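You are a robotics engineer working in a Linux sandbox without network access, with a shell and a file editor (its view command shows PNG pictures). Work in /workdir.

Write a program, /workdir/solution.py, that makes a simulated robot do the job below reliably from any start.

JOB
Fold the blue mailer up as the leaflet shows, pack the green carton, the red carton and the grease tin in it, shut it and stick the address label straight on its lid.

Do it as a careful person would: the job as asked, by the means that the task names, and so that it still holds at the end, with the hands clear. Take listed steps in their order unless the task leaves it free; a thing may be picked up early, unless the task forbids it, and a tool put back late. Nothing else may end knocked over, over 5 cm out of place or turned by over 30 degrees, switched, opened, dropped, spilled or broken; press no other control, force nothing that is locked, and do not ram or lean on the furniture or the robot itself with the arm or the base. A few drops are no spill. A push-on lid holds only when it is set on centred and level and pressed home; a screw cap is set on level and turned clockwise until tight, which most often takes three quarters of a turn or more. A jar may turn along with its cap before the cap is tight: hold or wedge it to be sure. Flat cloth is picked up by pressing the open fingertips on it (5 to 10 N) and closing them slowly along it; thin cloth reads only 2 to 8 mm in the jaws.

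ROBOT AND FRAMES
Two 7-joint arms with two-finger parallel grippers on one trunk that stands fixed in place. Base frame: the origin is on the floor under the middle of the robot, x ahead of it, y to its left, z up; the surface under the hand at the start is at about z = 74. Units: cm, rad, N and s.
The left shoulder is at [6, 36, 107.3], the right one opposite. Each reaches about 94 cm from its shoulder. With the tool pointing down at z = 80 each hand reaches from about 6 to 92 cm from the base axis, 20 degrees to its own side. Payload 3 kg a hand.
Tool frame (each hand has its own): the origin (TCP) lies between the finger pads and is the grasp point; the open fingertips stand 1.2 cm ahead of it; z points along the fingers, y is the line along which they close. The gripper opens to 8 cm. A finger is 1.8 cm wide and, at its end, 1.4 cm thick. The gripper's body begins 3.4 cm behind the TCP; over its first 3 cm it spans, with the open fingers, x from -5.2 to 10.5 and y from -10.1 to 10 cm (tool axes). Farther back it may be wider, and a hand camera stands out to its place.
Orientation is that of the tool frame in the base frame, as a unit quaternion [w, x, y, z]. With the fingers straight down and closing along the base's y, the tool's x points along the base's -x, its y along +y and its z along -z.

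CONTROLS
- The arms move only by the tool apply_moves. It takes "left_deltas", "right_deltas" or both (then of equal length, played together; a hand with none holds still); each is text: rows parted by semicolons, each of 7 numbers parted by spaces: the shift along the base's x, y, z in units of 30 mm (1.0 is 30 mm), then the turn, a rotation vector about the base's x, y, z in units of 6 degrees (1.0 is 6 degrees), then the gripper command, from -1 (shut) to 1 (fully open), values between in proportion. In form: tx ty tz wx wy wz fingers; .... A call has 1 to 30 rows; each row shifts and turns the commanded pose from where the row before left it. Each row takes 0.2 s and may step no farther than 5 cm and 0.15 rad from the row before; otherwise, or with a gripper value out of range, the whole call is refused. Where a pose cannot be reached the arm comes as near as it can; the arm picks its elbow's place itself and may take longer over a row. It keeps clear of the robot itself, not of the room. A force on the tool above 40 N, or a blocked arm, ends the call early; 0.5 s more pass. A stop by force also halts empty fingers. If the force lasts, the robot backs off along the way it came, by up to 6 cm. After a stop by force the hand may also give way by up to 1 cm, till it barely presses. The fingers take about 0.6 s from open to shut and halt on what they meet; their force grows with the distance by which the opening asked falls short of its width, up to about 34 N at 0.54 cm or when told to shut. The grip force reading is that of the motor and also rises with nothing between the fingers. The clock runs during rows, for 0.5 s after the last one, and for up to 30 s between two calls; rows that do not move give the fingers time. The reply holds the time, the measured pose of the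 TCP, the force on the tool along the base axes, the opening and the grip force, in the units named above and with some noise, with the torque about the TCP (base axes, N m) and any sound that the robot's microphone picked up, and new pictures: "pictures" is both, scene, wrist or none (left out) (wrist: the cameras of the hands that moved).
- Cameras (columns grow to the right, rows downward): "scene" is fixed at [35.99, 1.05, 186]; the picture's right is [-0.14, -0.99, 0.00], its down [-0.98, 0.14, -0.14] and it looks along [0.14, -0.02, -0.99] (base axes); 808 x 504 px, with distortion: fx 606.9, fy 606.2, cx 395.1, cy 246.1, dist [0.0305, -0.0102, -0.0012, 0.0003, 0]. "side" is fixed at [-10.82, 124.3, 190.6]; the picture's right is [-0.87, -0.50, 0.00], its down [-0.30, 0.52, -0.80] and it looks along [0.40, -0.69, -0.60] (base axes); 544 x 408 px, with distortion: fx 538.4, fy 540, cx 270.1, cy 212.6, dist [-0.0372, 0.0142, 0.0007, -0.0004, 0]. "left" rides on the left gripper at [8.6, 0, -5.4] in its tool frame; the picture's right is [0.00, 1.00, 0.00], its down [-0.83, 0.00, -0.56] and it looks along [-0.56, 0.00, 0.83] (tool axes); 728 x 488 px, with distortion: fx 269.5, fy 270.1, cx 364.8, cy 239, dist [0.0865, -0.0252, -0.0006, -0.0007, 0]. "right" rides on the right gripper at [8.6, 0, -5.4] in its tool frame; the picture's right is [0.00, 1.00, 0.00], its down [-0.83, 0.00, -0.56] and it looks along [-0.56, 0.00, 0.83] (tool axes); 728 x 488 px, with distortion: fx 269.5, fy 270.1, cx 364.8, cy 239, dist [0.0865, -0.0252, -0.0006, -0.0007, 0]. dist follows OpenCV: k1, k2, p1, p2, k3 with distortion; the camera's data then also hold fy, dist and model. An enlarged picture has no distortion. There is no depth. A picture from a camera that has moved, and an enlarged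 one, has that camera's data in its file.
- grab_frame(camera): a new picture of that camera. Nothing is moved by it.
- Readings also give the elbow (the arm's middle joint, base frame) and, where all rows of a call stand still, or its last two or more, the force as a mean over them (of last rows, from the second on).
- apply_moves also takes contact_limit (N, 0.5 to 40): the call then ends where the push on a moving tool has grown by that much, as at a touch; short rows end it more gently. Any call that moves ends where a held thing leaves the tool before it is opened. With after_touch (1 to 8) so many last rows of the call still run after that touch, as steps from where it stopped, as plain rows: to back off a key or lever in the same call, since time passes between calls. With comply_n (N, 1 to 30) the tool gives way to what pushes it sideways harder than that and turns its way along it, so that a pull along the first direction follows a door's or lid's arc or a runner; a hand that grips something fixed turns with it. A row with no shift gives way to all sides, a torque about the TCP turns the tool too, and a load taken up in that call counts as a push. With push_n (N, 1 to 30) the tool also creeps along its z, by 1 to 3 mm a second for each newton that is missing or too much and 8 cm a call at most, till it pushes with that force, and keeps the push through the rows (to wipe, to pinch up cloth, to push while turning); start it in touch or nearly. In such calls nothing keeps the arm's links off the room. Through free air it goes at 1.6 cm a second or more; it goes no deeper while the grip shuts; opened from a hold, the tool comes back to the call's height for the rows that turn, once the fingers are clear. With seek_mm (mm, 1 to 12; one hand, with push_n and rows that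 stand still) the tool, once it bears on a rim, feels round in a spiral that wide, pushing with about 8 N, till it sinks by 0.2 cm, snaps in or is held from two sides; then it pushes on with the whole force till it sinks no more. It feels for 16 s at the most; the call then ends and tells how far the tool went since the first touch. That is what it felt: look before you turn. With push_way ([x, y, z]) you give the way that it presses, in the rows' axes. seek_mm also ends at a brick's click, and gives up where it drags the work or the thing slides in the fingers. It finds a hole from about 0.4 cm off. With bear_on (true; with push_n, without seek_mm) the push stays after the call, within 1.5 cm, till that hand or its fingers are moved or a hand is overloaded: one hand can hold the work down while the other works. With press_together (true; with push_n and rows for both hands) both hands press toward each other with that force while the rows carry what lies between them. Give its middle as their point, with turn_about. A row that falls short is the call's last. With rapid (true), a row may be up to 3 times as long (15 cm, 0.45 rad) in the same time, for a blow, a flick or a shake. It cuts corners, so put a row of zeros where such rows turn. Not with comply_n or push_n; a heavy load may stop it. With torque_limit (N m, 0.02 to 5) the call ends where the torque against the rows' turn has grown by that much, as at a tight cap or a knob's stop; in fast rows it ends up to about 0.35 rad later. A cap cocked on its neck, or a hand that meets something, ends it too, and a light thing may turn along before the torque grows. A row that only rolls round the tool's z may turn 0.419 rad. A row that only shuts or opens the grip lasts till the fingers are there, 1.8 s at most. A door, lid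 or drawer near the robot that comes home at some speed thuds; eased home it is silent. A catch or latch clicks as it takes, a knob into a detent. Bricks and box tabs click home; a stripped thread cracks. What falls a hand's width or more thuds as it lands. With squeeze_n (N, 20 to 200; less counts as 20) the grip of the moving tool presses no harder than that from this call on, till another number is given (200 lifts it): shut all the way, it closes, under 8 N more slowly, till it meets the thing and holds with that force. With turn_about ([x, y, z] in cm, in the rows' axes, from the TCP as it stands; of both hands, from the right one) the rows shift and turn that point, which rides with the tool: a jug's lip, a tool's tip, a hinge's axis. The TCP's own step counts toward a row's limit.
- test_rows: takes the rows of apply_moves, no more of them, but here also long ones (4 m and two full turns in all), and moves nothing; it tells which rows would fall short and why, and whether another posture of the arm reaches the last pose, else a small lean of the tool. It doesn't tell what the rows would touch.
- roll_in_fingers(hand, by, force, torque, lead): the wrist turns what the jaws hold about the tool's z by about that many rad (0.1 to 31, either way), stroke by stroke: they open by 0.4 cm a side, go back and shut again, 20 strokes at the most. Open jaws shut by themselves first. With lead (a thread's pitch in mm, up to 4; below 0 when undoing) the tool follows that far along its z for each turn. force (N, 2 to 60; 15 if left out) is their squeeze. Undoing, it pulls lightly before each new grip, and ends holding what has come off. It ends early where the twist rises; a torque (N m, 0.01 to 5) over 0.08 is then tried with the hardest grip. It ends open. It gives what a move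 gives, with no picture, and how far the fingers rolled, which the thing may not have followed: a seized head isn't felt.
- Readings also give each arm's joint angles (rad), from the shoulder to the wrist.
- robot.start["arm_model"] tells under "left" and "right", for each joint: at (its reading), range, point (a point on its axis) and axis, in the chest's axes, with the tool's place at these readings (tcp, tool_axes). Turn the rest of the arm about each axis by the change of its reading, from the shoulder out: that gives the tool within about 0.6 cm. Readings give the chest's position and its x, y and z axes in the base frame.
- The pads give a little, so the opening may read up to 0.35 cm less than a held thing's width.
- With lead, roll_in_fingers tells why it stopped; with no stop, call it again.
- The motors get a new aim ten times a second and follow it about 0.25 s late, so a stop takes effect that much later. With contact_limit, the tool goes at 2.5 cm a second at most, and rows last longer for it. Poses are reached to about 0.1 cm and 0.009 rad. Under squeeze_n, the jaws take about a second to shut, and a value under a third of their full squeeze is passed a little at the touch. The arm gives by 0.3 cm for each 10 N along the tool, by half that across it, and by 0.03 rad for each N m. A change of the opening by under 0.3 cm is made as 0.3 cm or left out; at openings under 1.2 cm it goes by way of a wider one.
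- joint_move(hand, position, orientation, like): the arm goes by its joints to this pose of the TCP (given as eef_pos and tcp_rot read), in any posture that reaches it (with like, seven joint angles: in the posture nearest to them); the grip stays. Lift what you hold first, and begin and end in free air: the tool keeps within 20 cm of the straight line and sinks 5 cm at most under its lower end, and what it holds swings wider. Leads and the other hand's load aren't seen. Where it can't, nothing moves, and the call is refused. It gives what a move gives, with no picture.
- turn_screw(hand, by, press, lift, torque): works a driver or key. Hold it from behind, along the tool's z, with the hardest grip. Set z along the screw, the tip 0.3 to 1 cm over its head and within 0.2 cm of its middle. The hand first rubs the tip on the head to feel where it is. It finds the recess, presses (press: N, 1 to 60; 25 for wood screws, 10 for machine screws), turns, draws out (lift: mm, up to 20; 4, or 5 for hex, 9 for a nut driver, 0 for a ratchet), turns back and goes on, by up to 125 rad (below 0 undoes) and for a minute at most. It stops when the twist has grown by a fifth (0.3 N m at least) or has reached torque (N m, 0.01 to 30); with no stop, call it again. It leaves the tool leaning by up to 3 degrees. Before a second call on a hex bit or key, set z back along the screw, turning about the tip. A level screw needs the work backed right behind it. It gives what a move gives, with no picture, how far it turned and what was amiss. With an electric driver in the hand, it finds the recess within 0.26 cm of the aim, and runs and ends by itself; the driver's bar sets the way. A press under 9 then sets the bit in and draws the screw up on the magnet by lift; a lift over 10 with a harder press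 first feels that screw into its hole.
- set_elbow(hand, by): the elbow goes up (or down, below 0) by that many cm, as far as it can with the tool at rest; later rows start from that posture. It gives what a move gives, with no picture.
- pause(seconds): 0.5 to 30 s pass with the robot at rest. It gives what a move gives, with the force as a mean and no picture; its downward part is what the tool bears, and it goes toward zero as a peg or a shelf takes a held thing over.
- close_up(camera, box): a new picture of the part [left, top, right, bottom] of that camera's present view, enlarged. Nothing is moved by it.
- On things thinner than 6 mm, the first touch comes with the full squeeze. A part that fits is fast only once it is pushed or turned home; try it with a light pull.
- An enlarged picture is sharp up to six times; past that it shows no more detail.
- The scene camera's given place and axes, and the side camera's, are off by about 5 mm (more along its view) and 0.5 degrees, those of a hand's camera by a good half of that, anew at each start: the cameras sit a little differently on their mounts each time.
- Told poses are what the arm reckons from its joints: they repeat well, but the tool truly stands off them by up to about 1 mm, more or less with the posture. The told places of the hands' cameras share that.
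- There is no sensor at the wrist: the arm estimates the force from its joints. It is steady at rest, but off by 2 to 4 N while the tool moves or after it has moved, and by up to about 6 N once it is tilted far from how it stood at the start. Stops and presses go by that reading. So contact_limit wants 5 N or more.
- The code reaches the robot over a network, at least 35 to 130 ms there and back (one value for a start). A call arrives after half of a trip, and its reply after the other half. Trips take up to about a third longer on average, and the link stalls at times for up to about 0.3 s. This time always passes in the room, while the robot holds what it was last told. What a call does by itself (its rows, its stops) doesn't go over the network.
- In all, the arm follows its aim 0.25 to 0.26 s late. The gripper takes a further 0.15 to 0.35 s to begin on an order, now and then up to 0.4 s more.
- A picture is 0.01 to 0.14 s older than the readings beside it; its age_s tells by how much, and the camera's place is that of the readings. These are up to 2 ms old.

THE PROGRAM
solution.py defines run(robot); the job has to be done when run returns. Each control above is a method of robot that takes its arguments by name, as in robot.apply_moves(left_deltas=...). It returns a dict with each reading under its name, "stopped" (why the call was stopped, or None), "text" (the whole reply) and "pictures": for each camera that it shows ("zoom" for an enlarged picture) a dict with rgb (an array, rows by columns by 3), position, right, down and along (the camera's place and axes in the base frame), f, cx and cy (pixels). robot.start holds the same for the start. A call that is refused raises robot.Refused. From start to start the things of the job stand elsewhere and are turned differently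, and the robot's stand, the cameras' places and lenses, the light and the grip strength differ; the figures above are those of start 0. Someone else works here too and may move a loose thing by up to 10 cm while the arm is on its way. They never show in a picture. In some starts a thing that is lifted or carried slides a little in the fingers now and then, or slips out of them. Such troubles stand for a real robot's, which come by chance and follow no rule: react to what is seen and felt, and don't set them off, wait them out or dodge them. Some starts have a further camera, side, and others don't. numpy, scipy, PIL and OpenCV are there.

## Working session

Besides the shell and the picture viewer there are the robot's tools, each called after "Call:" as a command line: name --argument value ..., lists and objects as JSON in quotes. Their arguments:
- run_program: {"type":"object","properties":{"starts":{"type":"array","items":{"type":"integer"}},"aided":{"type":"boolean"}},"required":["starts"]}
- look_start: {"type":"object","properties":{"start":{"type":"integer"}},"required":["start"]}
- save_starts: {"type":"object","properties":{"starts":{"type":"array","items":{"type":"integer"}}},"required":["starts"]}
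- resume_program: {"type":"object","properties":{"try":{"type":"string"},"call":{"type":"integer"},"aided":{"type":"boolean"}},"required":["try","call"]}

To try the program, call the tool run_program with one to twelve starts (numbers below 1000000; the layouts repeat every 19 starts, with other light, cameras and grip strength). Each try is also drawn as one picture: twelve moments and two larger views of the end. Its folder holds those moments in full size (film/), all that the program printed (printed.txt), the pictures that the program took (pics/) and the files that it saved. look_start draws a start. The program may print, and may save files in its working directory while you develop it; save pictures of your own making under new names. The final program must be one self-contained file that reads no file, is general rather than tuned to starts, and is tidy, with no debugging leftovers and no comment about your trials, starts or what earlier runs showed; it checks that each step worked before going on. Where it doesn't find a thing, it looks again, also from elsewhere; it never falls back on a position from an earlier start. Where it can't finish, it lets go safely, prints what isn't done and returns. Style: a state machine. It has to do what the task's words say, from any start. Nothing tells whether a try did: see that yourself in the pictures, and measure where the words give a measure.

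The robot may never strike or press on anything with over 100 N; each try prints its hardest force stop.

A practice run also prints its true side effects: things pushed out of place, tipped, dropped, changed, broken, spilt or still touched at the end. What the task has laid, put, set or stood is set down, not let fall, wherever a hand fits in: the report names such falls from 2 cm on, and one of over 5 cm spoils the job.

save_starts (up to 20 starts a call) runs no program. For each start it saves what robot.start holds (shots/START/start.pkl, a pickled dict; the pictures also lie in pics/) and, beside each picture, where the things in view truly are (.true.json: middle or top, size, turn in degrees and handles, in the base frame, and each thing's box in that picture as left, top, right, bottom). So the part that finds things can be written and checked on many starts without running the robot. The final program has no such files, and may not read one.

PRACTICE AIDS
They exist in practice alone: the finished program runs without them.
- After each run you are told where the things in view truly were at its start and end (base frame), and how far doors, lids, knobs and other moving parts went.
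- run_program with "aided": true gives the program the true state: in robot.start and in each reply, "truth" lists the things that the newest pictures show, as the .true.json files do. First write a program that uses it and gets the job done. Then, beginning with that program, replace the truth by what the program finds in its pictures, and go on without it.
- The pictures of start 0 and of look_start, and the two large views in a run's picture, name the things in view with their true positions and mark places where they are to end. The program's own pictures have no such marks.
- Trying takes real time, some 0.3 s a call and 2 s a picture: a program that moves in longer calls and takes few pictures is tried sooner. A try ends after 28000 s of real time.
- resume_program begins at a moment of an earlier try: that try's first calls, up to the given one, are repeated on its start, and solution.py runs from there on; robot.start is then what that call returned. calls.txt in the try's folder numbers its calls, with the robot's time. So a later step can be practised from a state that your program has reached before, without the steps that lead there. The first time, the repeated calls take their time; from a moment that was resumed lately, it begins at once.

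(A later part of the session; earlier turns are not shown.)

```bash
cd /workdir; cat dev/f/32_eyes.py dev/f/34_eyes.py
```

```text
# ---------------------------------------------------------------- what the things look like

def blank_shape():
    names, creases = list(PANELS), []
    for index, panel in enumerate(PANELS.values()):
        if panel.parent:
            way = np.abs(panel.outward[::-1])
            ends = panel.outline[np.abs((panel.outline - panel.hinge) @ panel.outward) < 0.01] @ way
            creases.append((index, names.index(panel.parent), panel.hinge + way * ends.mean(), way, np.ptp(ends) / 2))
    return Shape(BLUE, [panel.outline for panel in PANELS.values()], CARD, creases)


def mailer_placing(frame, folds):
    R, t = map(np.array, zip(*(placement(name, folds) for name in PANELS)))
    return frame.R @ R, frame.to_base(t)


def rectangle(half_u, v0, v1):
    return np.array([(-half_u, v0), (half_u, v0), (half_u, v1), (-half_u, v1)])


def turned(outline, yaw):
    return outline @ rot_z(yaw)[:2, :2].T


def stains(view, colour, points):
    """Where among the points the view has the colour, with the gaps that print leaves in it closed."""
    evidence = ramp(np.nan_to_num(view.plan(colour, points)), 0.5, 0.8)
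    return cv2.morphologyEx(evidence, cv2.MORPH_CLOSE, np.ones((5, 5), np.uint8))


GOOD_HEIGHT = 1.6
REACHES = (1, 0.6, 0.35, 0.2, 0.15)


class Thing(namedtuple('Thing', 'top yaw height', defaults=(GOOD_HEIGHT,))):
    """The middle of its top, the way along that top, and its own height."""

    def stands(self):
        return self.height > 2 * GOOD_HEIGHT

    def spot(self):
        """Where its top would be if it lay flat."""
        return self.top - rise(self.height - GOOD_HEIGHT)


class Plain(Shape):
    """A thing that is told by its level top of one colour."""

    def __init__(self, colour, outline, yaws):
        super().__init__(colour, [outline], spacing=0.25)
        self.yaws = yaws

    def find(self, views, points):
        """The thing, if the views show it clearly among the points, which lie at about the height of its top."""
        fits = []
        for view in views:
            (x, y, yaw), score = search(stains(view, self.colour, points), points,
                                        lambda yaw: [turned(self.rim[0], yaw)], self.yaws, 0.8)
            if score > 0.3:
                fits.append(fit(self, lambda x: (rot_z(x[3])[None], x[None, :3]), (x, y, points[0, 0, 2], yaw),
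                                (1, 1, 0.7, 8), views, REACHES))
        best = max(filter(self.is_clear, fits), key=Fit.merit, default=None)
        return best and Thing(best.x[:3], best.x[3])

    def is_clear(self, result):
        return result.clearest > 0.55 * len(self.rim[0])


class Carton(Shape):
    """A carton that is coloured but for half of its printed face. It may rest on any of its faces."""

    HALF = vec(4, 2.5, 0.73)
    FACES = [rot_x(angle) for angle in (0, 90, 180, 270)] + [rot_z(90) @ rot_y(angle) for angle in (90, 270)]

    def __init__(self, colour):
        halves = np.abs(self.FACES) @ self.HALF
        self.R = np.transpose(self.FACES, (0, 2, 1))
        self.t, self.heights = self.R[..., 2] * halves[:, 2:], 2 * halves[:, 2]
        super().__init__(colour, [rectangle(u, -v * (face > 0), v) for face, (u, v, _) in enumerate(halves)],
                         spacing=0.25)

    def placing(self, values, face):
        """With that face up, and its middle at the x, y and z of the values."""
        R = rot_z(values[3]) @ self.FACES[face]
        return R @ self.R, (self.t - self.t[face]) @ R.T + values[:3]

    def find(self, views, points):
        """The carton, if the views show it clearly among the points, which lie about as high as a flat one's top."""
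        spots = [(view, spot) for view in views for spot in self.spots(view, points)]
        if not spots:
            return None
        starts = [(face, max((self.guess(*spot, face) for spot in spots), key=lambda x: self.likeness(x, face, views)))
                  for face in range(6)]
        face_up = starts[0][1]                                  # its white half may as well lie on the other side
        starts.append((0, face_up + (*turned(vec(0, self.HALF[1]), face_up[3]), 0, 180)))
        best, thing = 0.0, None
        for face, values in starts:
            result = fit(self, lambda x: self.placing(x, face), values, (1, 1, 0.5, 8), views, REACHES)
            merit = result.merit() + 20 * self.likeness(result.x, face, views)
            if face == 0:
                merit += 50 + 200 * sum(self.legend(result.x, view) for view in views)
            if result.clearest > 45 and merit > best:
                best, thing = merit, Thing(result.x[:3], result.x[3], self.heights[face])
        return thing

    def spots(self, view, points):
        """The middles of the two largest stains that may be the carton."""
        _, _, stats, middles = cv2.connectedComponentsWithStats(np.uint8(stains(view, self.colour, points) > 0.5))
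        areas = stats[:, cv2.CC_STAT_AREA] * CELL ** 2
        likely = [index for index in np.argsort(-areas) if 4 < areas[index] < 150]
        return [points[int(row), int(column)] for column, row in middles[likely[:2]]]

    def guess(self, view, spot, face):
        """The values that best explain the stain at that spot, with that face up."""
        def outlines_at(yaw):
            rims = self.outlines(self.placing(vec(*spot[:2], top, yaw), face), view.position)
            return [cast(rim, view.position, spot[2]) - spot[:2] for rim in (rims if face else rims[:1])]

        top, points = spot[2] - GOOD_HEIGHT + self.heights[face], around(spot, 12)
        (x, y, yaw), _ = search(stains(view, self.colour, points), points, outlines_at, range(-180, 180, 10), 0.8)
        return vec(x, y, top, yaw)

    def legend(self, values, view):
        """How clearly (0 to 1) a view that is sharp enough shows the dark line of words on the white half."""
        def lightness(v):
            pixels = view.project(grid(-3.5, 2.45, v - 0.2, v + 0.25, 0, 0.1) @ rot_z(values[3]).T + values[:3])
            return np.log(sample(view.rgb, pixels).min(-1) + 8).mean(0).reshape(6, -1).mean(1)

        if view.cell_at(values[:3]) > 0.14:
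            return 0.0
        return ramp(max(np.median(np.minimum(lightness(v - 0.8), lightness(v + 0.55)) - lightness(v))
                        for v in (-1.2, -1, -0.8)), 0.03, 0.1)

    def likeness(self, values, face, views):
        return sum(max(cover(self, self.placing(values, face), [view], 0.4), 0) for view in views)


class Tin:
    """The grease tin, told by a patch with white words that is bluer than the plain grey lid on all its sides.

    Upside down it is a plain grey disc.
    """

    PATCH = [(u0, u0 + width, -0.75, 0.75) for u0, width in ((-1.8, 0.9), (-0.9, 1.8), (0.9, 0.9))]
    BESIDE = [(u0, u0 + 1.5, v0, v0 + 0.8) for u0 in (-1.5, 0) for v0 in (-1.9, 1.1)]
    BEYOND = [(u0, u0 + 0.4, -0.6, 0.6) for u0 in (-2.5, 2.1)]

    BOTTOM = Plain(GREY, np.array([turned(vec(2.5, 0), angle) for angle in range(0, 360, 30)]), yaws=[0])

    def find(self, views, points):
        best, thing = 0.17, None
        for view in views:
            pixels = view.project(points)
            tints = [sample(tint, pixels) for tint in view.tints]
            whole = cv2.erode(np.uint8(view.shows(pixels)), np.ones((int(5 / CELL),) * 2, np.uint8))
            for yaw in range(0, 180, 15):
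                scores = self.likeness(*tints, yaw) * whole
                if scores.max() > best:
                    best, thing = scores.max(), Thing(points.reshape(-1, 3)[scores.argmax()], yaw)
        return thing or self.BOTTOM.find(views, points)

    def likeness(self, blue, green, light, yaw):
        def means(image, boxes):
            masks = [ramp(np.max([u0 - u, u - u1, v0 - v, v - v1], 0), CELL / 2, -CELL / 2) for u0, u1, v0, v1 in boxes]
            return np.array([cv2.filter2D(image, -1, mask / mask.sum()) for mask in masks])

        u, v = np.moveaxis(turned(grid(-3, 3 + CELL, -3, 3 + CELL, 0, CELL)[..., :2], -yaw), -1, 0)
        lid, whole = means(blue, self.BESIDE), [(-1.6, 1.6, -1.7, 1.7)]
        contrast = means(blue, self.PATCH).min(0) - np.maximum(lid.max(0), means(blue, self.BEYOND).max(0))
        left, words, right = means(light, self.PATCH)
        faults = (np.ptp(lid, axis=0) - 0.15, -0.15 - lid.min(0), 2 * means(np.abs(green), whole)[0] - 0.2,
                  -0.8 - words, 0.08 + np.maximum(left, right) - words)
        return contrast - np.maximum(faults, 0).sum(0)


MAILER = blank_shape()
GOODS = {'green carton': Carton(GREEN), 'red carton': Carton(RED), 'grease tin': Tin()}
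LABEL = Plain(WHITE, rectangle(3, -4, 4), yaws=range(-180, 0, 10))
BOARD = rectangle(6, -12.5, 12.5)
BOARD_TOP, FEEDER_TOP = 0.8, 7.5


# ---------------------------------------------------------------- finding the things

FLAT = dict.fromkeys(PANELS, 0.0)
OVERHEAD = rise(1e4)
TABLE_GRID = grid(10, 106, -62, 66, TABLE, 0.5)
MOUNT_SPREAD = (0.5, 0.5, 0.8, 0.5, 0.5, 0.5) + (0.25, 0.25, 0.4, 0.3, 0.3, 0.3) * 2
LOOKOUT = {'left': [Pose(vec(66, 20, 102), tool(0), None)], 'right': [Pose(vec(66, -20, 102), tool(0), None)]}
LABEL_OUT = 3.6                                 # from the TCP to the middle of a label that is held as planned
SPRUNG_TOGETHER = {'floor': 'back', 'left top': 'left inner', 'right top': 'right inner'}

Pinched = namedtuple('Pinched', 'lean aside out droop')     # a held label: its turn, its middle's offset, its bend


def merged(views, colour, points):
    """The most of the colour that any of the views has at each point."""
    return np.nan_to_num(np.fmax.reduce([view.plan(colour, points) for view in views]))


def shadow(frame, folds, eye):
    """The mailer's outlines as they fall on the table when seen from the eye."""
    return [cast(rim, eye, TABLE) for rim in MAILER.outlines(mailer_placing(frame, folds), eye)]


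def search_mailer(evidence, points, near, folds, eye):
    def outlines_at(yaw):
        return [rim - (near.x, near.y) for rim in shadow(Frame(near.x, near.y, yaw), folds, eye)]

    return Frame(*search(evidence, points, outlines_at, near.yaw + np.arange(-48, 49, 4), 1.5)[0])


class Sighting(namedtuple('Sighting', 'frame folds fit')):
    def share(self):
        return self.fit.found / max(self.fit.sought, 100)


def fit_mailer(views, frame, folds, free):
    def read(x):
        return Frame(*x[:3]), dict(zip(PANELS, x[3:]))

    spread = [1, 1, 3] + [12 if name in free else 0.01 if name == 'floor' else 2 for name in PANELS]
    result = fit(MAILER, lambda x: mailer_placing(*read(x)), [frame.x, frame.y, frame.yaw, *map(folds.get, PANELS)],
                 spread, views, (1.2, 0.7, 0.4, 0.25, 0.2))
    frame, fitted = read(result.x)
    return Sighting(frame, dict(folds, **{name: fitted[name] for name in free}), result)


def scan_folds(views, frame, folds, free):
    """Tries each free fold through its range, for the angles at which the mailer best covers the blue."""
    for name in free:
        names = name, SPRUNG_TOGETHER.get(name, name)
        trials = [folds] + [dict(folds, **dict.fromkeys(names, angle)) for angle in np.arange(0.0, 101, 10)]
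        folds = max(trials, key=lambda trial: cover(MAILER, mailer_placing(frame, trial), views))
    return folds


def sight_mailer(views, frame, guesses, free):
    """Starts from each guess at the folds, and tries other places and folds while these fit better."""
    def best_of(starts, *known):
        sightings = [*known] + [fit_mailer(views, *start, free) for start in starts]
        return max(sightings, key=lambda sighting: sighting.fit.merit() + 4 * (sighting is sightings[0]))

    best = best_of((frame, folds) for folds in guesses)
    points = around(frame.origin, 48, 0.5)
    evidence = np.nan_to_num(views[0].plan(BLUE, points), nan=0.4)
    for _ in range(4):
        starts = [(search_mailer(evidence, points, best.frame, folds, views[0].position), folds) for folds in guesses]
        starts = [start for start in starts if start[0].offset_from(best.frame) > 1.2]
        scanned = scan_folds(views, best.frame, best.folds, free)
        if best.frame.offset_from(frame) > 1 or any(abs(scanned[name] - best.folds[name]) > 8 for name in free):
            starts.append((best.frame, scanned))
        before, best = best, best_of(starts, best)
        if best is before:
            break
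    return best


def table_edge(views):
    """The x at which the wood begins."""
    points = grid(12, 56, -36, 36, TABLE, 0.2)
    wood = np.array([view.plan(WOOD, points) for view in views])
    steps = np.nansum(wood[..., 4:] - wood[..., :-4], axis=(0, 1))
    return points[0, 2 + steps.argmax(), 0]


def rear_and_board(views, mailer, edge):
    """The x of the leaflet's foot and the order board's frame, from where no view has bare wood."""
    x, y = TABLE_GRID[..., 0], TABLE_GRID[..., 1]
    blank = silhouette([(rim - TABLE_GRID[0, 0, :2]) / 0.5 for rim in shadow(mailer, FLAT, OVERHEAD)], x.shape)
    taken = np.uint8((merged(views, WOOD, TABLE_GRID) < 0.5) & (blank == 0) & (x > edge))
    taken = cv2.morphologyEx(taken, cv2.MORPH_OPEN, np.ones((5, 5), np.uint8))
    rear = x[(taken > 0) & (x > edge + 35) & (y > -15) & (y < 18)].min(initial=x.max())
    board, score = search(taken * (x < rear), TABLE_GRID, lambda yaw: [turned(BOARD, yaw)], range(0, 180, 4), 1.5)
    if score < 0.4:
        raise Trouble('the order board is not seen')
    return rear, Frame(*board)


class Eyes:
    """Takes the pictures and finds the things in them."""

    def __init__(self, arms):
        self.arms = arms
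        self.cameras = {name: Camera() for name in ('scene',) + HANDS}
        self.overhead = self.table = None

    def view(self, name):
        return View(self.arms.call('grab_frame', camera=name)['pictures'][name], self.cameras[name])

    def close_view(self, point, radius):
        """An enlarged picture from the scene camera round that point."""
        half = vec(1.3, 1) * self.overhead.focal[0] * radius / np.linalg.norm(point - self.overhead.position)
        middle = np.clip(self.overhead.project(point), half, self.overhead.size - half)
        box = np.clip([*(middle - half), *(middle + half)], 0, np.tile(self.overhead.size, 2)).astype(int)
        reply = self.arms.call('close_up', camera='scene', box=box.tolist())
        return View(reply['pictures']['zoom'], self.cameras['scene'])

    def views_of(self, point, radius, hands=HANDS):
        return [self.close_view(point, radius)] + [self.view(hand) for hand in hands]

    def tour(self):
        """Whole pictures from all cameras with the hands parked, and from the hands at their lookouts."""
        self.arms.park()
        views = [self.view(name) for name in self.cameras]
        self.arms.move(LOOKOUT, **FAST)
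        views += [self.view(hand) for hand in HANDS]
        self.arms.park()
        return views

    def survey(self):
        """Finds the flat blank and the bench; the blank also shows how the cameras sit on their mounts."""
        def place(x):
            for camera, mount in zip(self.cameras.values(), x[3:].reshape(-1, 6)):
                camera.mount = mount
            return mailer_placing(Frame(*x[:3]), FLAT)

        views = self.tour()
        self.overhead = views[0]
        for camera in self.cameras.values():
            camera.balance([view for view in views if view.camera is camera])
        rough = search_mailer(merged(views, BLUE, TABLE_GRID), TABLE_GRID, Frame(50, 0, -90), FLAT, OVERHEAD)
        result = fit(MAILER, place, [rough.x, rough.y, rough.yaw] + [0] * len(MOUNT_SPREAD), (5, 5, 10) + MOUNT_SPREAD,
                     views + [self.close_view(rough.to_base((0, 8, 0)), 27)], (2.5, 1.8, 1, 0.5, 0.3, 0.2, 0.2))
        if result.found < max(0.7 * result.sought, 500):
            raise Trouble('the flat mailer is not seen clearly')
        mailer, edge = Frame(*result.x[:3]), table_edge(views[1:])
        rear, board = rear_and_board(views, mailer, edge)
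        self.table = grid(edge - 4, rear, -62, 66, 0, CELL)
        label = LABEL.find(views, self.table + rise(TABLE + FEEDER_TOP))
        if not label:
            raise Trouble('the address label is not seen')
        return mailer, Bench(edge, rear, board, label)

    def find_mailer(self, frame, guesses, free, parked):
        """Its frame and its folds, of which only the free ones are taken from the pictures."""
        flat = min(guesses[-1]['left outer'], guesses[-1]['right outer']) < 45
        middle = frame.to_base((0, 6 if guesses[-1]['back'] < 45 else 2, 5))
        best = sight_mailer(self.views_of(middle, 27 if flat else 18), frame, guesses, free)
        if parked and best.share() < 0.6:
            best = sight_mailer(self.tour(), best.frame, guesses, free)
        if best.share() < (0.5 if parked else 0.3):
            raise Trouble('the mailer is not seen clearly')
        return best.frame, best.folds

    def find(self, shape, near, hands=HANDS):
        """The thing, if it is seen close to that point."""
        return shape.find(self.views_of(near, 14, hands), around(near, 16))

    def find_from_above(self, shape, near):
        """Looks down on that point from three sides in turn, since glare or an arm may hide the thing from one."""
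        hand, outward = ('left', 90) if near[1] > -12 else ('right', -90)
        for azimuth in (0, outward, 180):
            x, y, _ = near + 4 * rot_z(azimuth)[:, 0]
            with suppress(OutOfReach):
                self.arms.move({hand: [Pose(vec(np.clip(x, 50, 66), y, 103), tool(azimuth), None)]}, **FAST)
            thing = self.find(shape, near, [hand])
            if thing:
                break
        self.arms.park()
        return thing

    def seek(self, shape, near):
        """Looks for the thing close to that point from the parks, then from above, then over the whole table."""
        return (self.find(shape, near) or self.find_from_above(shape, near)
                or shape.find(self.tour(), self.table + rise(near[2])))

    def find_held_label(self, hand, watcher, planned):
        """How the label lies in that hand, if the other one sees enough of it past its own fingers."""
        def place(x):
            lean, aside, out, droop, sag = x
            R = pose.R @ rot_y(lean)
            return (R @ rot_x(90 - droop))[None], (pose.p + R @ (aside, sag, LABEL_OUT + out))[None]

        pose, views = self.arms.pose(hand), [self.view(watcher)]
        best = max((fit(LABEL, place, (planned.lean + turn, 0, out, planned.droop, 0.3), (12, 1, 1, 4, 0.15), views,
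                        (1.2, 0.7, 0.4, 0.25, 0.15)) for out in (0, 1.2) for turn in range(-36, 37, 12)), key=Fit.merit)
        return Pinched(*best.x[:4]) if best.found > 0.35 * len(LABEL.rim[0]) else None
```

```bash
cd /workdir; cat dev/f/40_bench.py dev/f/50_moves.py
```

```text
# ---------------------------------------------------------------- where to work

Block = namedtuple('Block', 'frame half_u half_v')          # something that stands on the table

# For each step: the room that it needs before and behind the mailer's middle, the most x that the
# arms are good for, the wanted y, and the boxes (u0, u1, v0, v1) that the mailer and the hands
# sweep at the height of the order board and at that of the label feeder.
Stage = namedtuple('Stage', 'before behind most y low high')
FLAT_BLANK = [(-24.2, 24.2, -6, 6), (-15, 17, -6, 30)]
OPEN_BOX = [(-10, 10, -6, 6), (-14.7, 14.7, 5, 6)]
HAND_ROOM = 11.0
STAGES = {
    'back wall': Stage(5.5, 32, 50.5, 3, FLAT_BLANK, FLAT_BLANK),
    'left wall': Stage(12, 24, 60, 3, [(-26, 0, -6, 21), (-29, 0, -3, 1)], [(0, 24.2, -6, 6)]),
    'right wall': Stage(12, 22, 60, 10, [(-10, 0, -6, 6)], [(0, 34, -11, 17), (0, 25, 0, 24), (0, 40, -3, 2)]),
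    'packing': Stage(12, 20, 57, 0, [(-20, 0, -6, 6)], [(0, 16, -20, 10)]),
}


def box_points(u0, u1, v0, v1):
    u, v = np.meshgrid(np.linspace(u0, u1, 16), np.linspace(v0, v1, 8))
    return np.stack([u.ravel(), v.ravel(), np.zeros(u.size)], -1)


def clearance(points, block):
    """How far the nearest of the points (last but one axis) keeps from the block; negative inside."""
    beyond = np.abs(block.frame.from_base(points)[..., :2]) - (block.half_u, block.half_v)
    return (np.linalg.norm(np.maximum(beyond, 0), axis=-1) + np.minimum(beyond.max(-1), 0)).min(-1)


def squeeze(places, yaw, boxes, block, room):
    """For each place of the mailer, a cost that grows as the boxes come nearer to the block than that room."""
    points = np.vstack([box_points(*box) for box in boxes]) @ rot_z(yaw).T
    return np.maximum(room - clearance(places[:, None] + points, block), 0) ** 2


def label_frame(label):
    return Frame(*label.top[:2], wrap(label.yaw, -180, 180))


class Bench:
    """The free table: the x of its front edge and of the leaflet's foot, and what stands at its sides."""

    def __init__(self, edge, rear, board, label):
        self.edge, self.rear, self.label = edge, rear, label
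        self.board = Block(board, 6, 12.5)
        self.feeder = Block(Frame(*label_frame(label).to_base((0, 4.3, 0))[:2], label.yaw), 6, 5.9)

    def height_at(self, point):
        return TABLE + BOARD_TOP * (clearance(point[None], self.board) < 0)

    def place_for(self, step, side):
        """The square place for that step that keeps best clear of the board and the feeder."""
        stage = STAGES[step]
        least = self.edge + stage.before
        most = max(min(self.rear - stage.behind, stage.most + 2), least)
        wanted = vec(min(most, stage.most), stage.y)
        places = grid(max(least, wanted[0] - 7), most + 0.1, -14, 26, 0, 0.5).reshape(-1, 3)
        stretch = np.maximum(places[:, 0] + 0.44 * (places[:, 1] - stage.y) - stage.most, 0)
        cost = (self.crowding(places, -90, stage.low, stage.high) + 0.2 * stretch ** 2
                + 0.03 * (places[:, 0] - wanted[0]) ** 2 + 0.004 * (places[:, 1] - wanted[1]) ** 2)
        return Frame(*places[cost.argmin(), :2], -90, side)

    def room_for(self, point):
        """The place for packing, or the nearest one to it that leaves the left hand room at the point."""
        home, spot = self.place_for('packing', 1), Block(Frame(*point[:2], 0), 0, 0)
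        if not squeeze(home.origin[None], -90, OPEN_BOX, spot, HAND_ROOM):
            return home
        places = grid(home.x - 2, max(home.x, 62), -15, 20, 0, 0.5).reshape(-1, 3)
        cost = (self.crowding(places, -90, OPEN_BOX[:1], OPEN_BOX[:1])
                + 0.3 * squeeze(places, -90, OPEN_BOX, spot, HAND_ROOM + 2)
                + 0.01 * ((places[:, :2] - (home.x, home.y)) ** 2).sum(1))
        x, y, _ = places[cost.argmin()]
        return Frame(x, y, -90, -1 if point[1] > y else 1)      # the hand farther from the point carries it

    def push_for(self, frame, need):
        """The shift in u and v that brings the flat blank so much nearer to the edge, clear of the rest."""
        slants = np.linspace(-0.6, 0.6, 13)
        shifts = np.stack([slants, -np.ones(13), np.zeros(13)], -1)
        shifts *= need / -(shifts @ frame.R[0])[:, None]
        cost = self.crowding(frame.to_base(shifts), frame.yaw, FLAT_BLANK, FLAT_BLANK) + 2 * slants ** 2
        return shifts[cost.argmin(), :2]

    def crowding(self, places, yaw, low, high):
        return squeeze(places, yaw, low, self.board, 2.5) + squeeze(places, yaw, high, self.feeder, 2.5)


# ---------------------------------------------------------------- ways of the hands, in the mailer's frame
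# They are written for the end at +u; a mirrored frame makes them serve the other end.

def ease_down(pose, depth):
    """Comes down to a pose that just touches, and on by depth, slowly enough not to strike."""
    return [pose.shifted(dz=3), pose.shifted(dz=0.9), pose.shifted(dz=0.4, rows=3), pose.shifted(dz=0.4),
            pose.shifted(dz=-depth, rows=int(np.ceil((0.4 + depth) / 0.05)))]


def hold_down(u, v, azimuth, lean, roll=0.0, jaws=8.0, depth=0.45):
    """The hover, the way down and the way up of a hand that pins flat card to the table."""
    R, toward = tool(azimuth, lean, roll), vec(cos(azimuth), sin(azimuth), 0)
    touch = tips_at((u, v, 0.15 + FINGER * sin(roll)), R, jaws, corner=(0.85, 0, TIP))
    down = ease_down(touch, depth + 0.15)
    down[-1] = down[-1].shifted(*(-0.25 * (depth + 0.15) * toward))      # the leaning hand gives sideways
    return touch.shifted(dz=12), down, [touch.shifted(dz=0.5, rows=3), touch.shifted(dz=12)]


def front_wall_path(angle):
    """Shut fingers get under the front wall, which stands at that angle, and fold it well past upright."""
    def under_edge(fold, reach, rows=3, back=0.0):
        edge = (6.5, -HALF_DEPTH - WALL * cos(fold) - back, WALL * sin(fold))
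        return tips_at(edge, tool(-90, 17), 0, rows, corner=(-0.87, 0, TIP - reach))

    def on_face(fold, lean, lever, rows=3, gap=0.0):
        return touching('front', {'front': fold}, tool(-90, lean), 0, 6.5, lever, rows, gap, (1, -1))

    if angle < 55:
        fold = [under_edge(angle, -3, 1, 2), under_edge(angle, 1.9, 2, 1), under_edge(angle, 1.9, 2, 0.3)]
        fold += [under_edge(*leg) for leg in ((8, 1.7, 4), (20, 1.45), (30, 1.25), (45, 1.0), (60, 1.2))
                 if leg[0] > angle]
    else:
        fold = [on_face(60, 20, 5.5, 3, 1.0).shifted(dz=4), on_face(60, 20, 5.5, 3, 1.0)]
    fold += [on_face(a, lean, 5.5) for a, lean in ((75, 22), (90, 25), (110, 30), (125, 30), (135, 30))]
    fold += [on_face(a, 30, -3.9 / cos(a)) for a in (140, 146, 152)]
    back = [on_face(a, lean, 5.2, 2) for a, lean in ((135, 30), (120, 30), (100, 25), (85, 22), (70, 20))]
    return fold, back + [tips_at((9, -9.5, 9.5), tool(-90, 10), 0)]


def wall_grip(front, u, lean, height=5.5):
    """The pose in which the aid hand pinches the front wall from above."""
    return Pose(on_panel('front', {'front': front}, u, -HALF_DEPTH - height, CARD / 2),
                rot_x(90 - front) @ tool(180, lean), 0)


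def tipped(pose, angle):
    """The pose swung up with the floor about the back crease."""
    return pose.turned(rot_x(-angle), (0, HALF_DEPTH, CARD / 2))


def floor_raised(grip, angles):
    """Ways of the hand on the front wall that swing the floor up; the wall bends outward on the way."""
    return [tipped(grip.turned(rot_x(0.35 * angle), (0, -HALF_DEPTH, CARD / 2)), angle).using(0, 2)
            for angle in angles]


def behind_tuck(back, lever=4.0, rows=2, gap=0.0):
    """Shut fingers behind the tuck flap, which hold the back wall and the lid at that angle."""
    folds = {'back': back, 'lid': np.interp(back, (40, 80), (0, 12)), 'tuck': 3}
    return touching('tuck', folds, tool(0, 18), 0, 4, lever, rows, gap, (1, -1))


def on_back_ear(ear, back, rows=2, gap=0.0):
    """One open finger behind the back ear. The push also raises a back wall that leans."""
    azimuth, outward, forward, along, lever, raised = (
        np.interp(ear, (0, 20, 35, 50, 65, 90, 120, 140), column) for column in (
            (-5, -30, -52, -75, -92, -103, -108, -108), (28, 26, 21, 15, 10, 6, 2, 0),
            (3, 10, 12, 12, 12, 14, 16, 18), (8.8, 8.8, 9.2, 9.6, 9.8, 10, 10, 10),
            (4, 4, 4, 4, 3.9, 3.8, 3.8, 3.8), (2, 9, 10, 10, 8, 3, -1, -4)))
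    folds = {'back': back + raised * (back < 85), 'right back ear': ear}
    return touching('right back ear', folds, leaning(azimuth, outward, forward), 8, along, lever, rows, gap)


def on_front_ear(ear, rows=2, gap=0.0):
    return touching('right front ear', {'front': 89, 'right front ear': ear}, tool(-90), 8, -9.0, 3.3, rows, gap)


def under_side(u, rows=2):
    return tips_at((u, -1, 4.35), tool(-90, 0, 28), 0, rows, corner=(0, FINGER, TIP))


def on_inner_wall(outer, roll_in, roll, lever, jaws=0.0, rows=2):
    folds = {'right outer': outer, 'right top': roll_in / 2, 'right inner': roll_in / 2}
    return touching('right inner', folds, tool(-90, 0, roll), jaws, 0, lever, rows)


def astride_side(u, z, roll, jaws, width=None, rows=3):
    """The jaws astride the side wall, with the outer finger's pad at (u, z)."""
    width = jaws if width is None else width
    setback = 2.2 if roll < 0 else 0.0
    return tips_at((u, 0, z + setback), tool(-90, 0, roll), jaws, rows, corner=(0, -width / 2, TIP - setback))


def side_rolled(outer, roll_in):
    """A finger behind the inner wall raises the side and rolls it over as far as leaves the back ear free."""
    up = [on_inner_wall(angle, roll_in, np.interp(angle, (32, 42, 65, 90), (28, 25, 25, 15)), 4.7)
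          for angle in np.linspace(outer, 90, 6)]
    over = [on_inner_wall(90, angle, 15, 4.7, 7) for angle in np.linspace(min(roll_in + 6, 58), 58, 4)]
    return up + [over[0].using(7, 6)] + over[1:]


def side_embraced(outer):
    """The jaws come down over a side that is rolled in but leans outward, and bring it upright along its arc."""
    def at_ridge(angle, gap=0.0):
        u, _, z = on_panel('right outer', {'right outer': angle}, 16.85, 0)
        return astride_side(u + gap, z - 0.9, np.interp(angle, (45, 85), (32, 15)), 5.6 + gap)

    start = at_ridge(outer, 1.5)
    return [start.shifted(dz=9, rows=1), start] + [at_ridge(angle) for angle in np.linspace(outer, 85, 5)]


def behind_far_wing(back, rows=3, gap=0.0):
    """The aid hand's shut fingers behind the lid's wing, where they push the back wall upright."""
    point = on_panel('left wing', {'back': back}, -13, 18.8) + vec(0, FINGER + gap, 0)
    return tips_at(point, tool(180, 15), 0, rows)


def on_wing(wing, rows=2, gap=0.0):
    azimuth, outward, forward = (
        np.interp(wing, (0, 30, 60, 90, 120, 160), column) for column in (
            (-55, -70, -90, -95, -97, -97), (12, 9, 5, 0, 0, 0), (0, 3, 6, 10, 15, 22)))
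    return touching('right wing', {'back': 89.5, 'right wing': wing}, leaning(azimuth, outward, forward),
                    8, 18.8, 4.4, rows, gap)


def tuck_pinch(tuck, jaws=0.0, rows=2, off=0.0):
    point = on_panel('tuck', {'back': 89.5, 'tuck': tuck}, 5, 28.6 + off, CARD / 2)
    return Pose(point, rot_x(tuck) @ tool(0), jaws, rows)


def on_tuck_edge(tuck, rows=2, above=0.0):
    """The front finger on the tuck flap's edge, the other behind the lid."""
    folds = {'back': 89.5, 'lid': np.interp(tuck, (25, 45, 90), (0, 2, 5)), 'tuck': tuck}
    return tips_at(on_panel('tuck', folds, 0, 29.88) + rise(above), tool(0), 6.3, rows, corner=(0, 4.05, TIP))


def astride_ridge(lid, tuck, tilt, slack=0.0, reach=1.0, rows=3):
    """The jaws astride the tuck crease: one fingertip on the tuck flap, the other on the lid."""
    ridge = on_panel('lid', {'back': 89.5, 'lid': lid}, 0, RIDGE, CARD / 2)
    slope = lid - 0.5 - tilt
    flap = 180 - slope - tuck
    depth = reach * min(4.3 * cos(slope), 5.2 * cos(flap))
    front = -(depth * sin(max(flap, 0)) + CARD / 2) / cos(flap)
    rear = (depth * sin(slope) + CARD / 2) / cos(slope) + slack
    tips = ridge + rot_x(tilt) @ vec(0, (front + rear) / 2, -depth)
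    return tips_at(tips, rot_x(tilt) @ tool(0), rear - front, rows)


def on_lid(lid, jaws, rows=3):
    """The rear fingertip on the lid, 4.3 cm behind the tuck crease."""
    point = on_panel('lid', {'back': 89.5, 'lid': lid}, 0, RIDGE - 4.3)
    return tips_at(point, tool(0), jaws, rows, corner=(0, -jaws / 2, TIP))


def label_pinch(u, v, z, pitch, lean, jaws, rows=3):
    """The fingers pitched toward +v, with the lower one's tip at (u, v, z), and leant in the plane of their pads."""
    pose = tips_at((u, v, z), rot_x(90 - pitch) @ tool(0), jaws, rows, corner=(0, jaws / 2, TIP))
    return pose._replace(R=pose.R @ rot_y(-lean))


def label_laid(held, pitch):
    """The way of a hand that sets the label's far end on the lid and swings down round it; and its way off."""
    length, slope = LABEL_OUT + held.out + 4 - TIP, pitch + held.droop
    lowest = np.degrees(np.arcsin((FINGER * cos(pitch) + 0.25) / length))
    lay = []
    for share in (0, 0.35, 0.7, 1):
        angle = slope + share * (lowest - slope)
        chord = length * (1 - np.radians(slope - angle) ** 2 / 10) - 0.15 * share
        v, z = 4.1 - chord * cos(angle), RIM + chord * sin(angle)
        lay.append(label_pinch(LABEL_U - held.aside, v, z, pitch, held.lean, 0, 4))
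    loose = label_pinch(LABEL_U - held.aside, v, z, pitch, held.lean, 1.5)
    return lay, [loose.using(1.5, 7)] + [loose.shifted(0, -back, back / 20) for back in (0.5, 1.2, 2.2, 4)]


def way_out(pose, frame):
    """From a pose in the base frame: there, back along the fingers till above the walls, then aside and up."""
    here = frame.take(pose)
    clear = here.shifted(*(-np.clip(10.5 - here.p[2], 3, 8) * here.R[:, 2]), rows=3)
    aside = clear.shifted(np.clip(24 - clear.p[0], 0, 14), 3 * np.sign(clear.p[1] - 4), 10)
    return [frame.place(waypoint) for waypoint in (here, clear, aside)]


def frame_held(pose, grip, frame):
    """Where a thing that had that frame has gone with the hand, from the grip to the pose (base frame)."""
    turn = rotvec(pose.R @ grip.R.T)[2]
    return Frame(*(pose.p + rot_z(turn) @ (frame.origin - grip.p))[:2], frame.yaw + turn)
```

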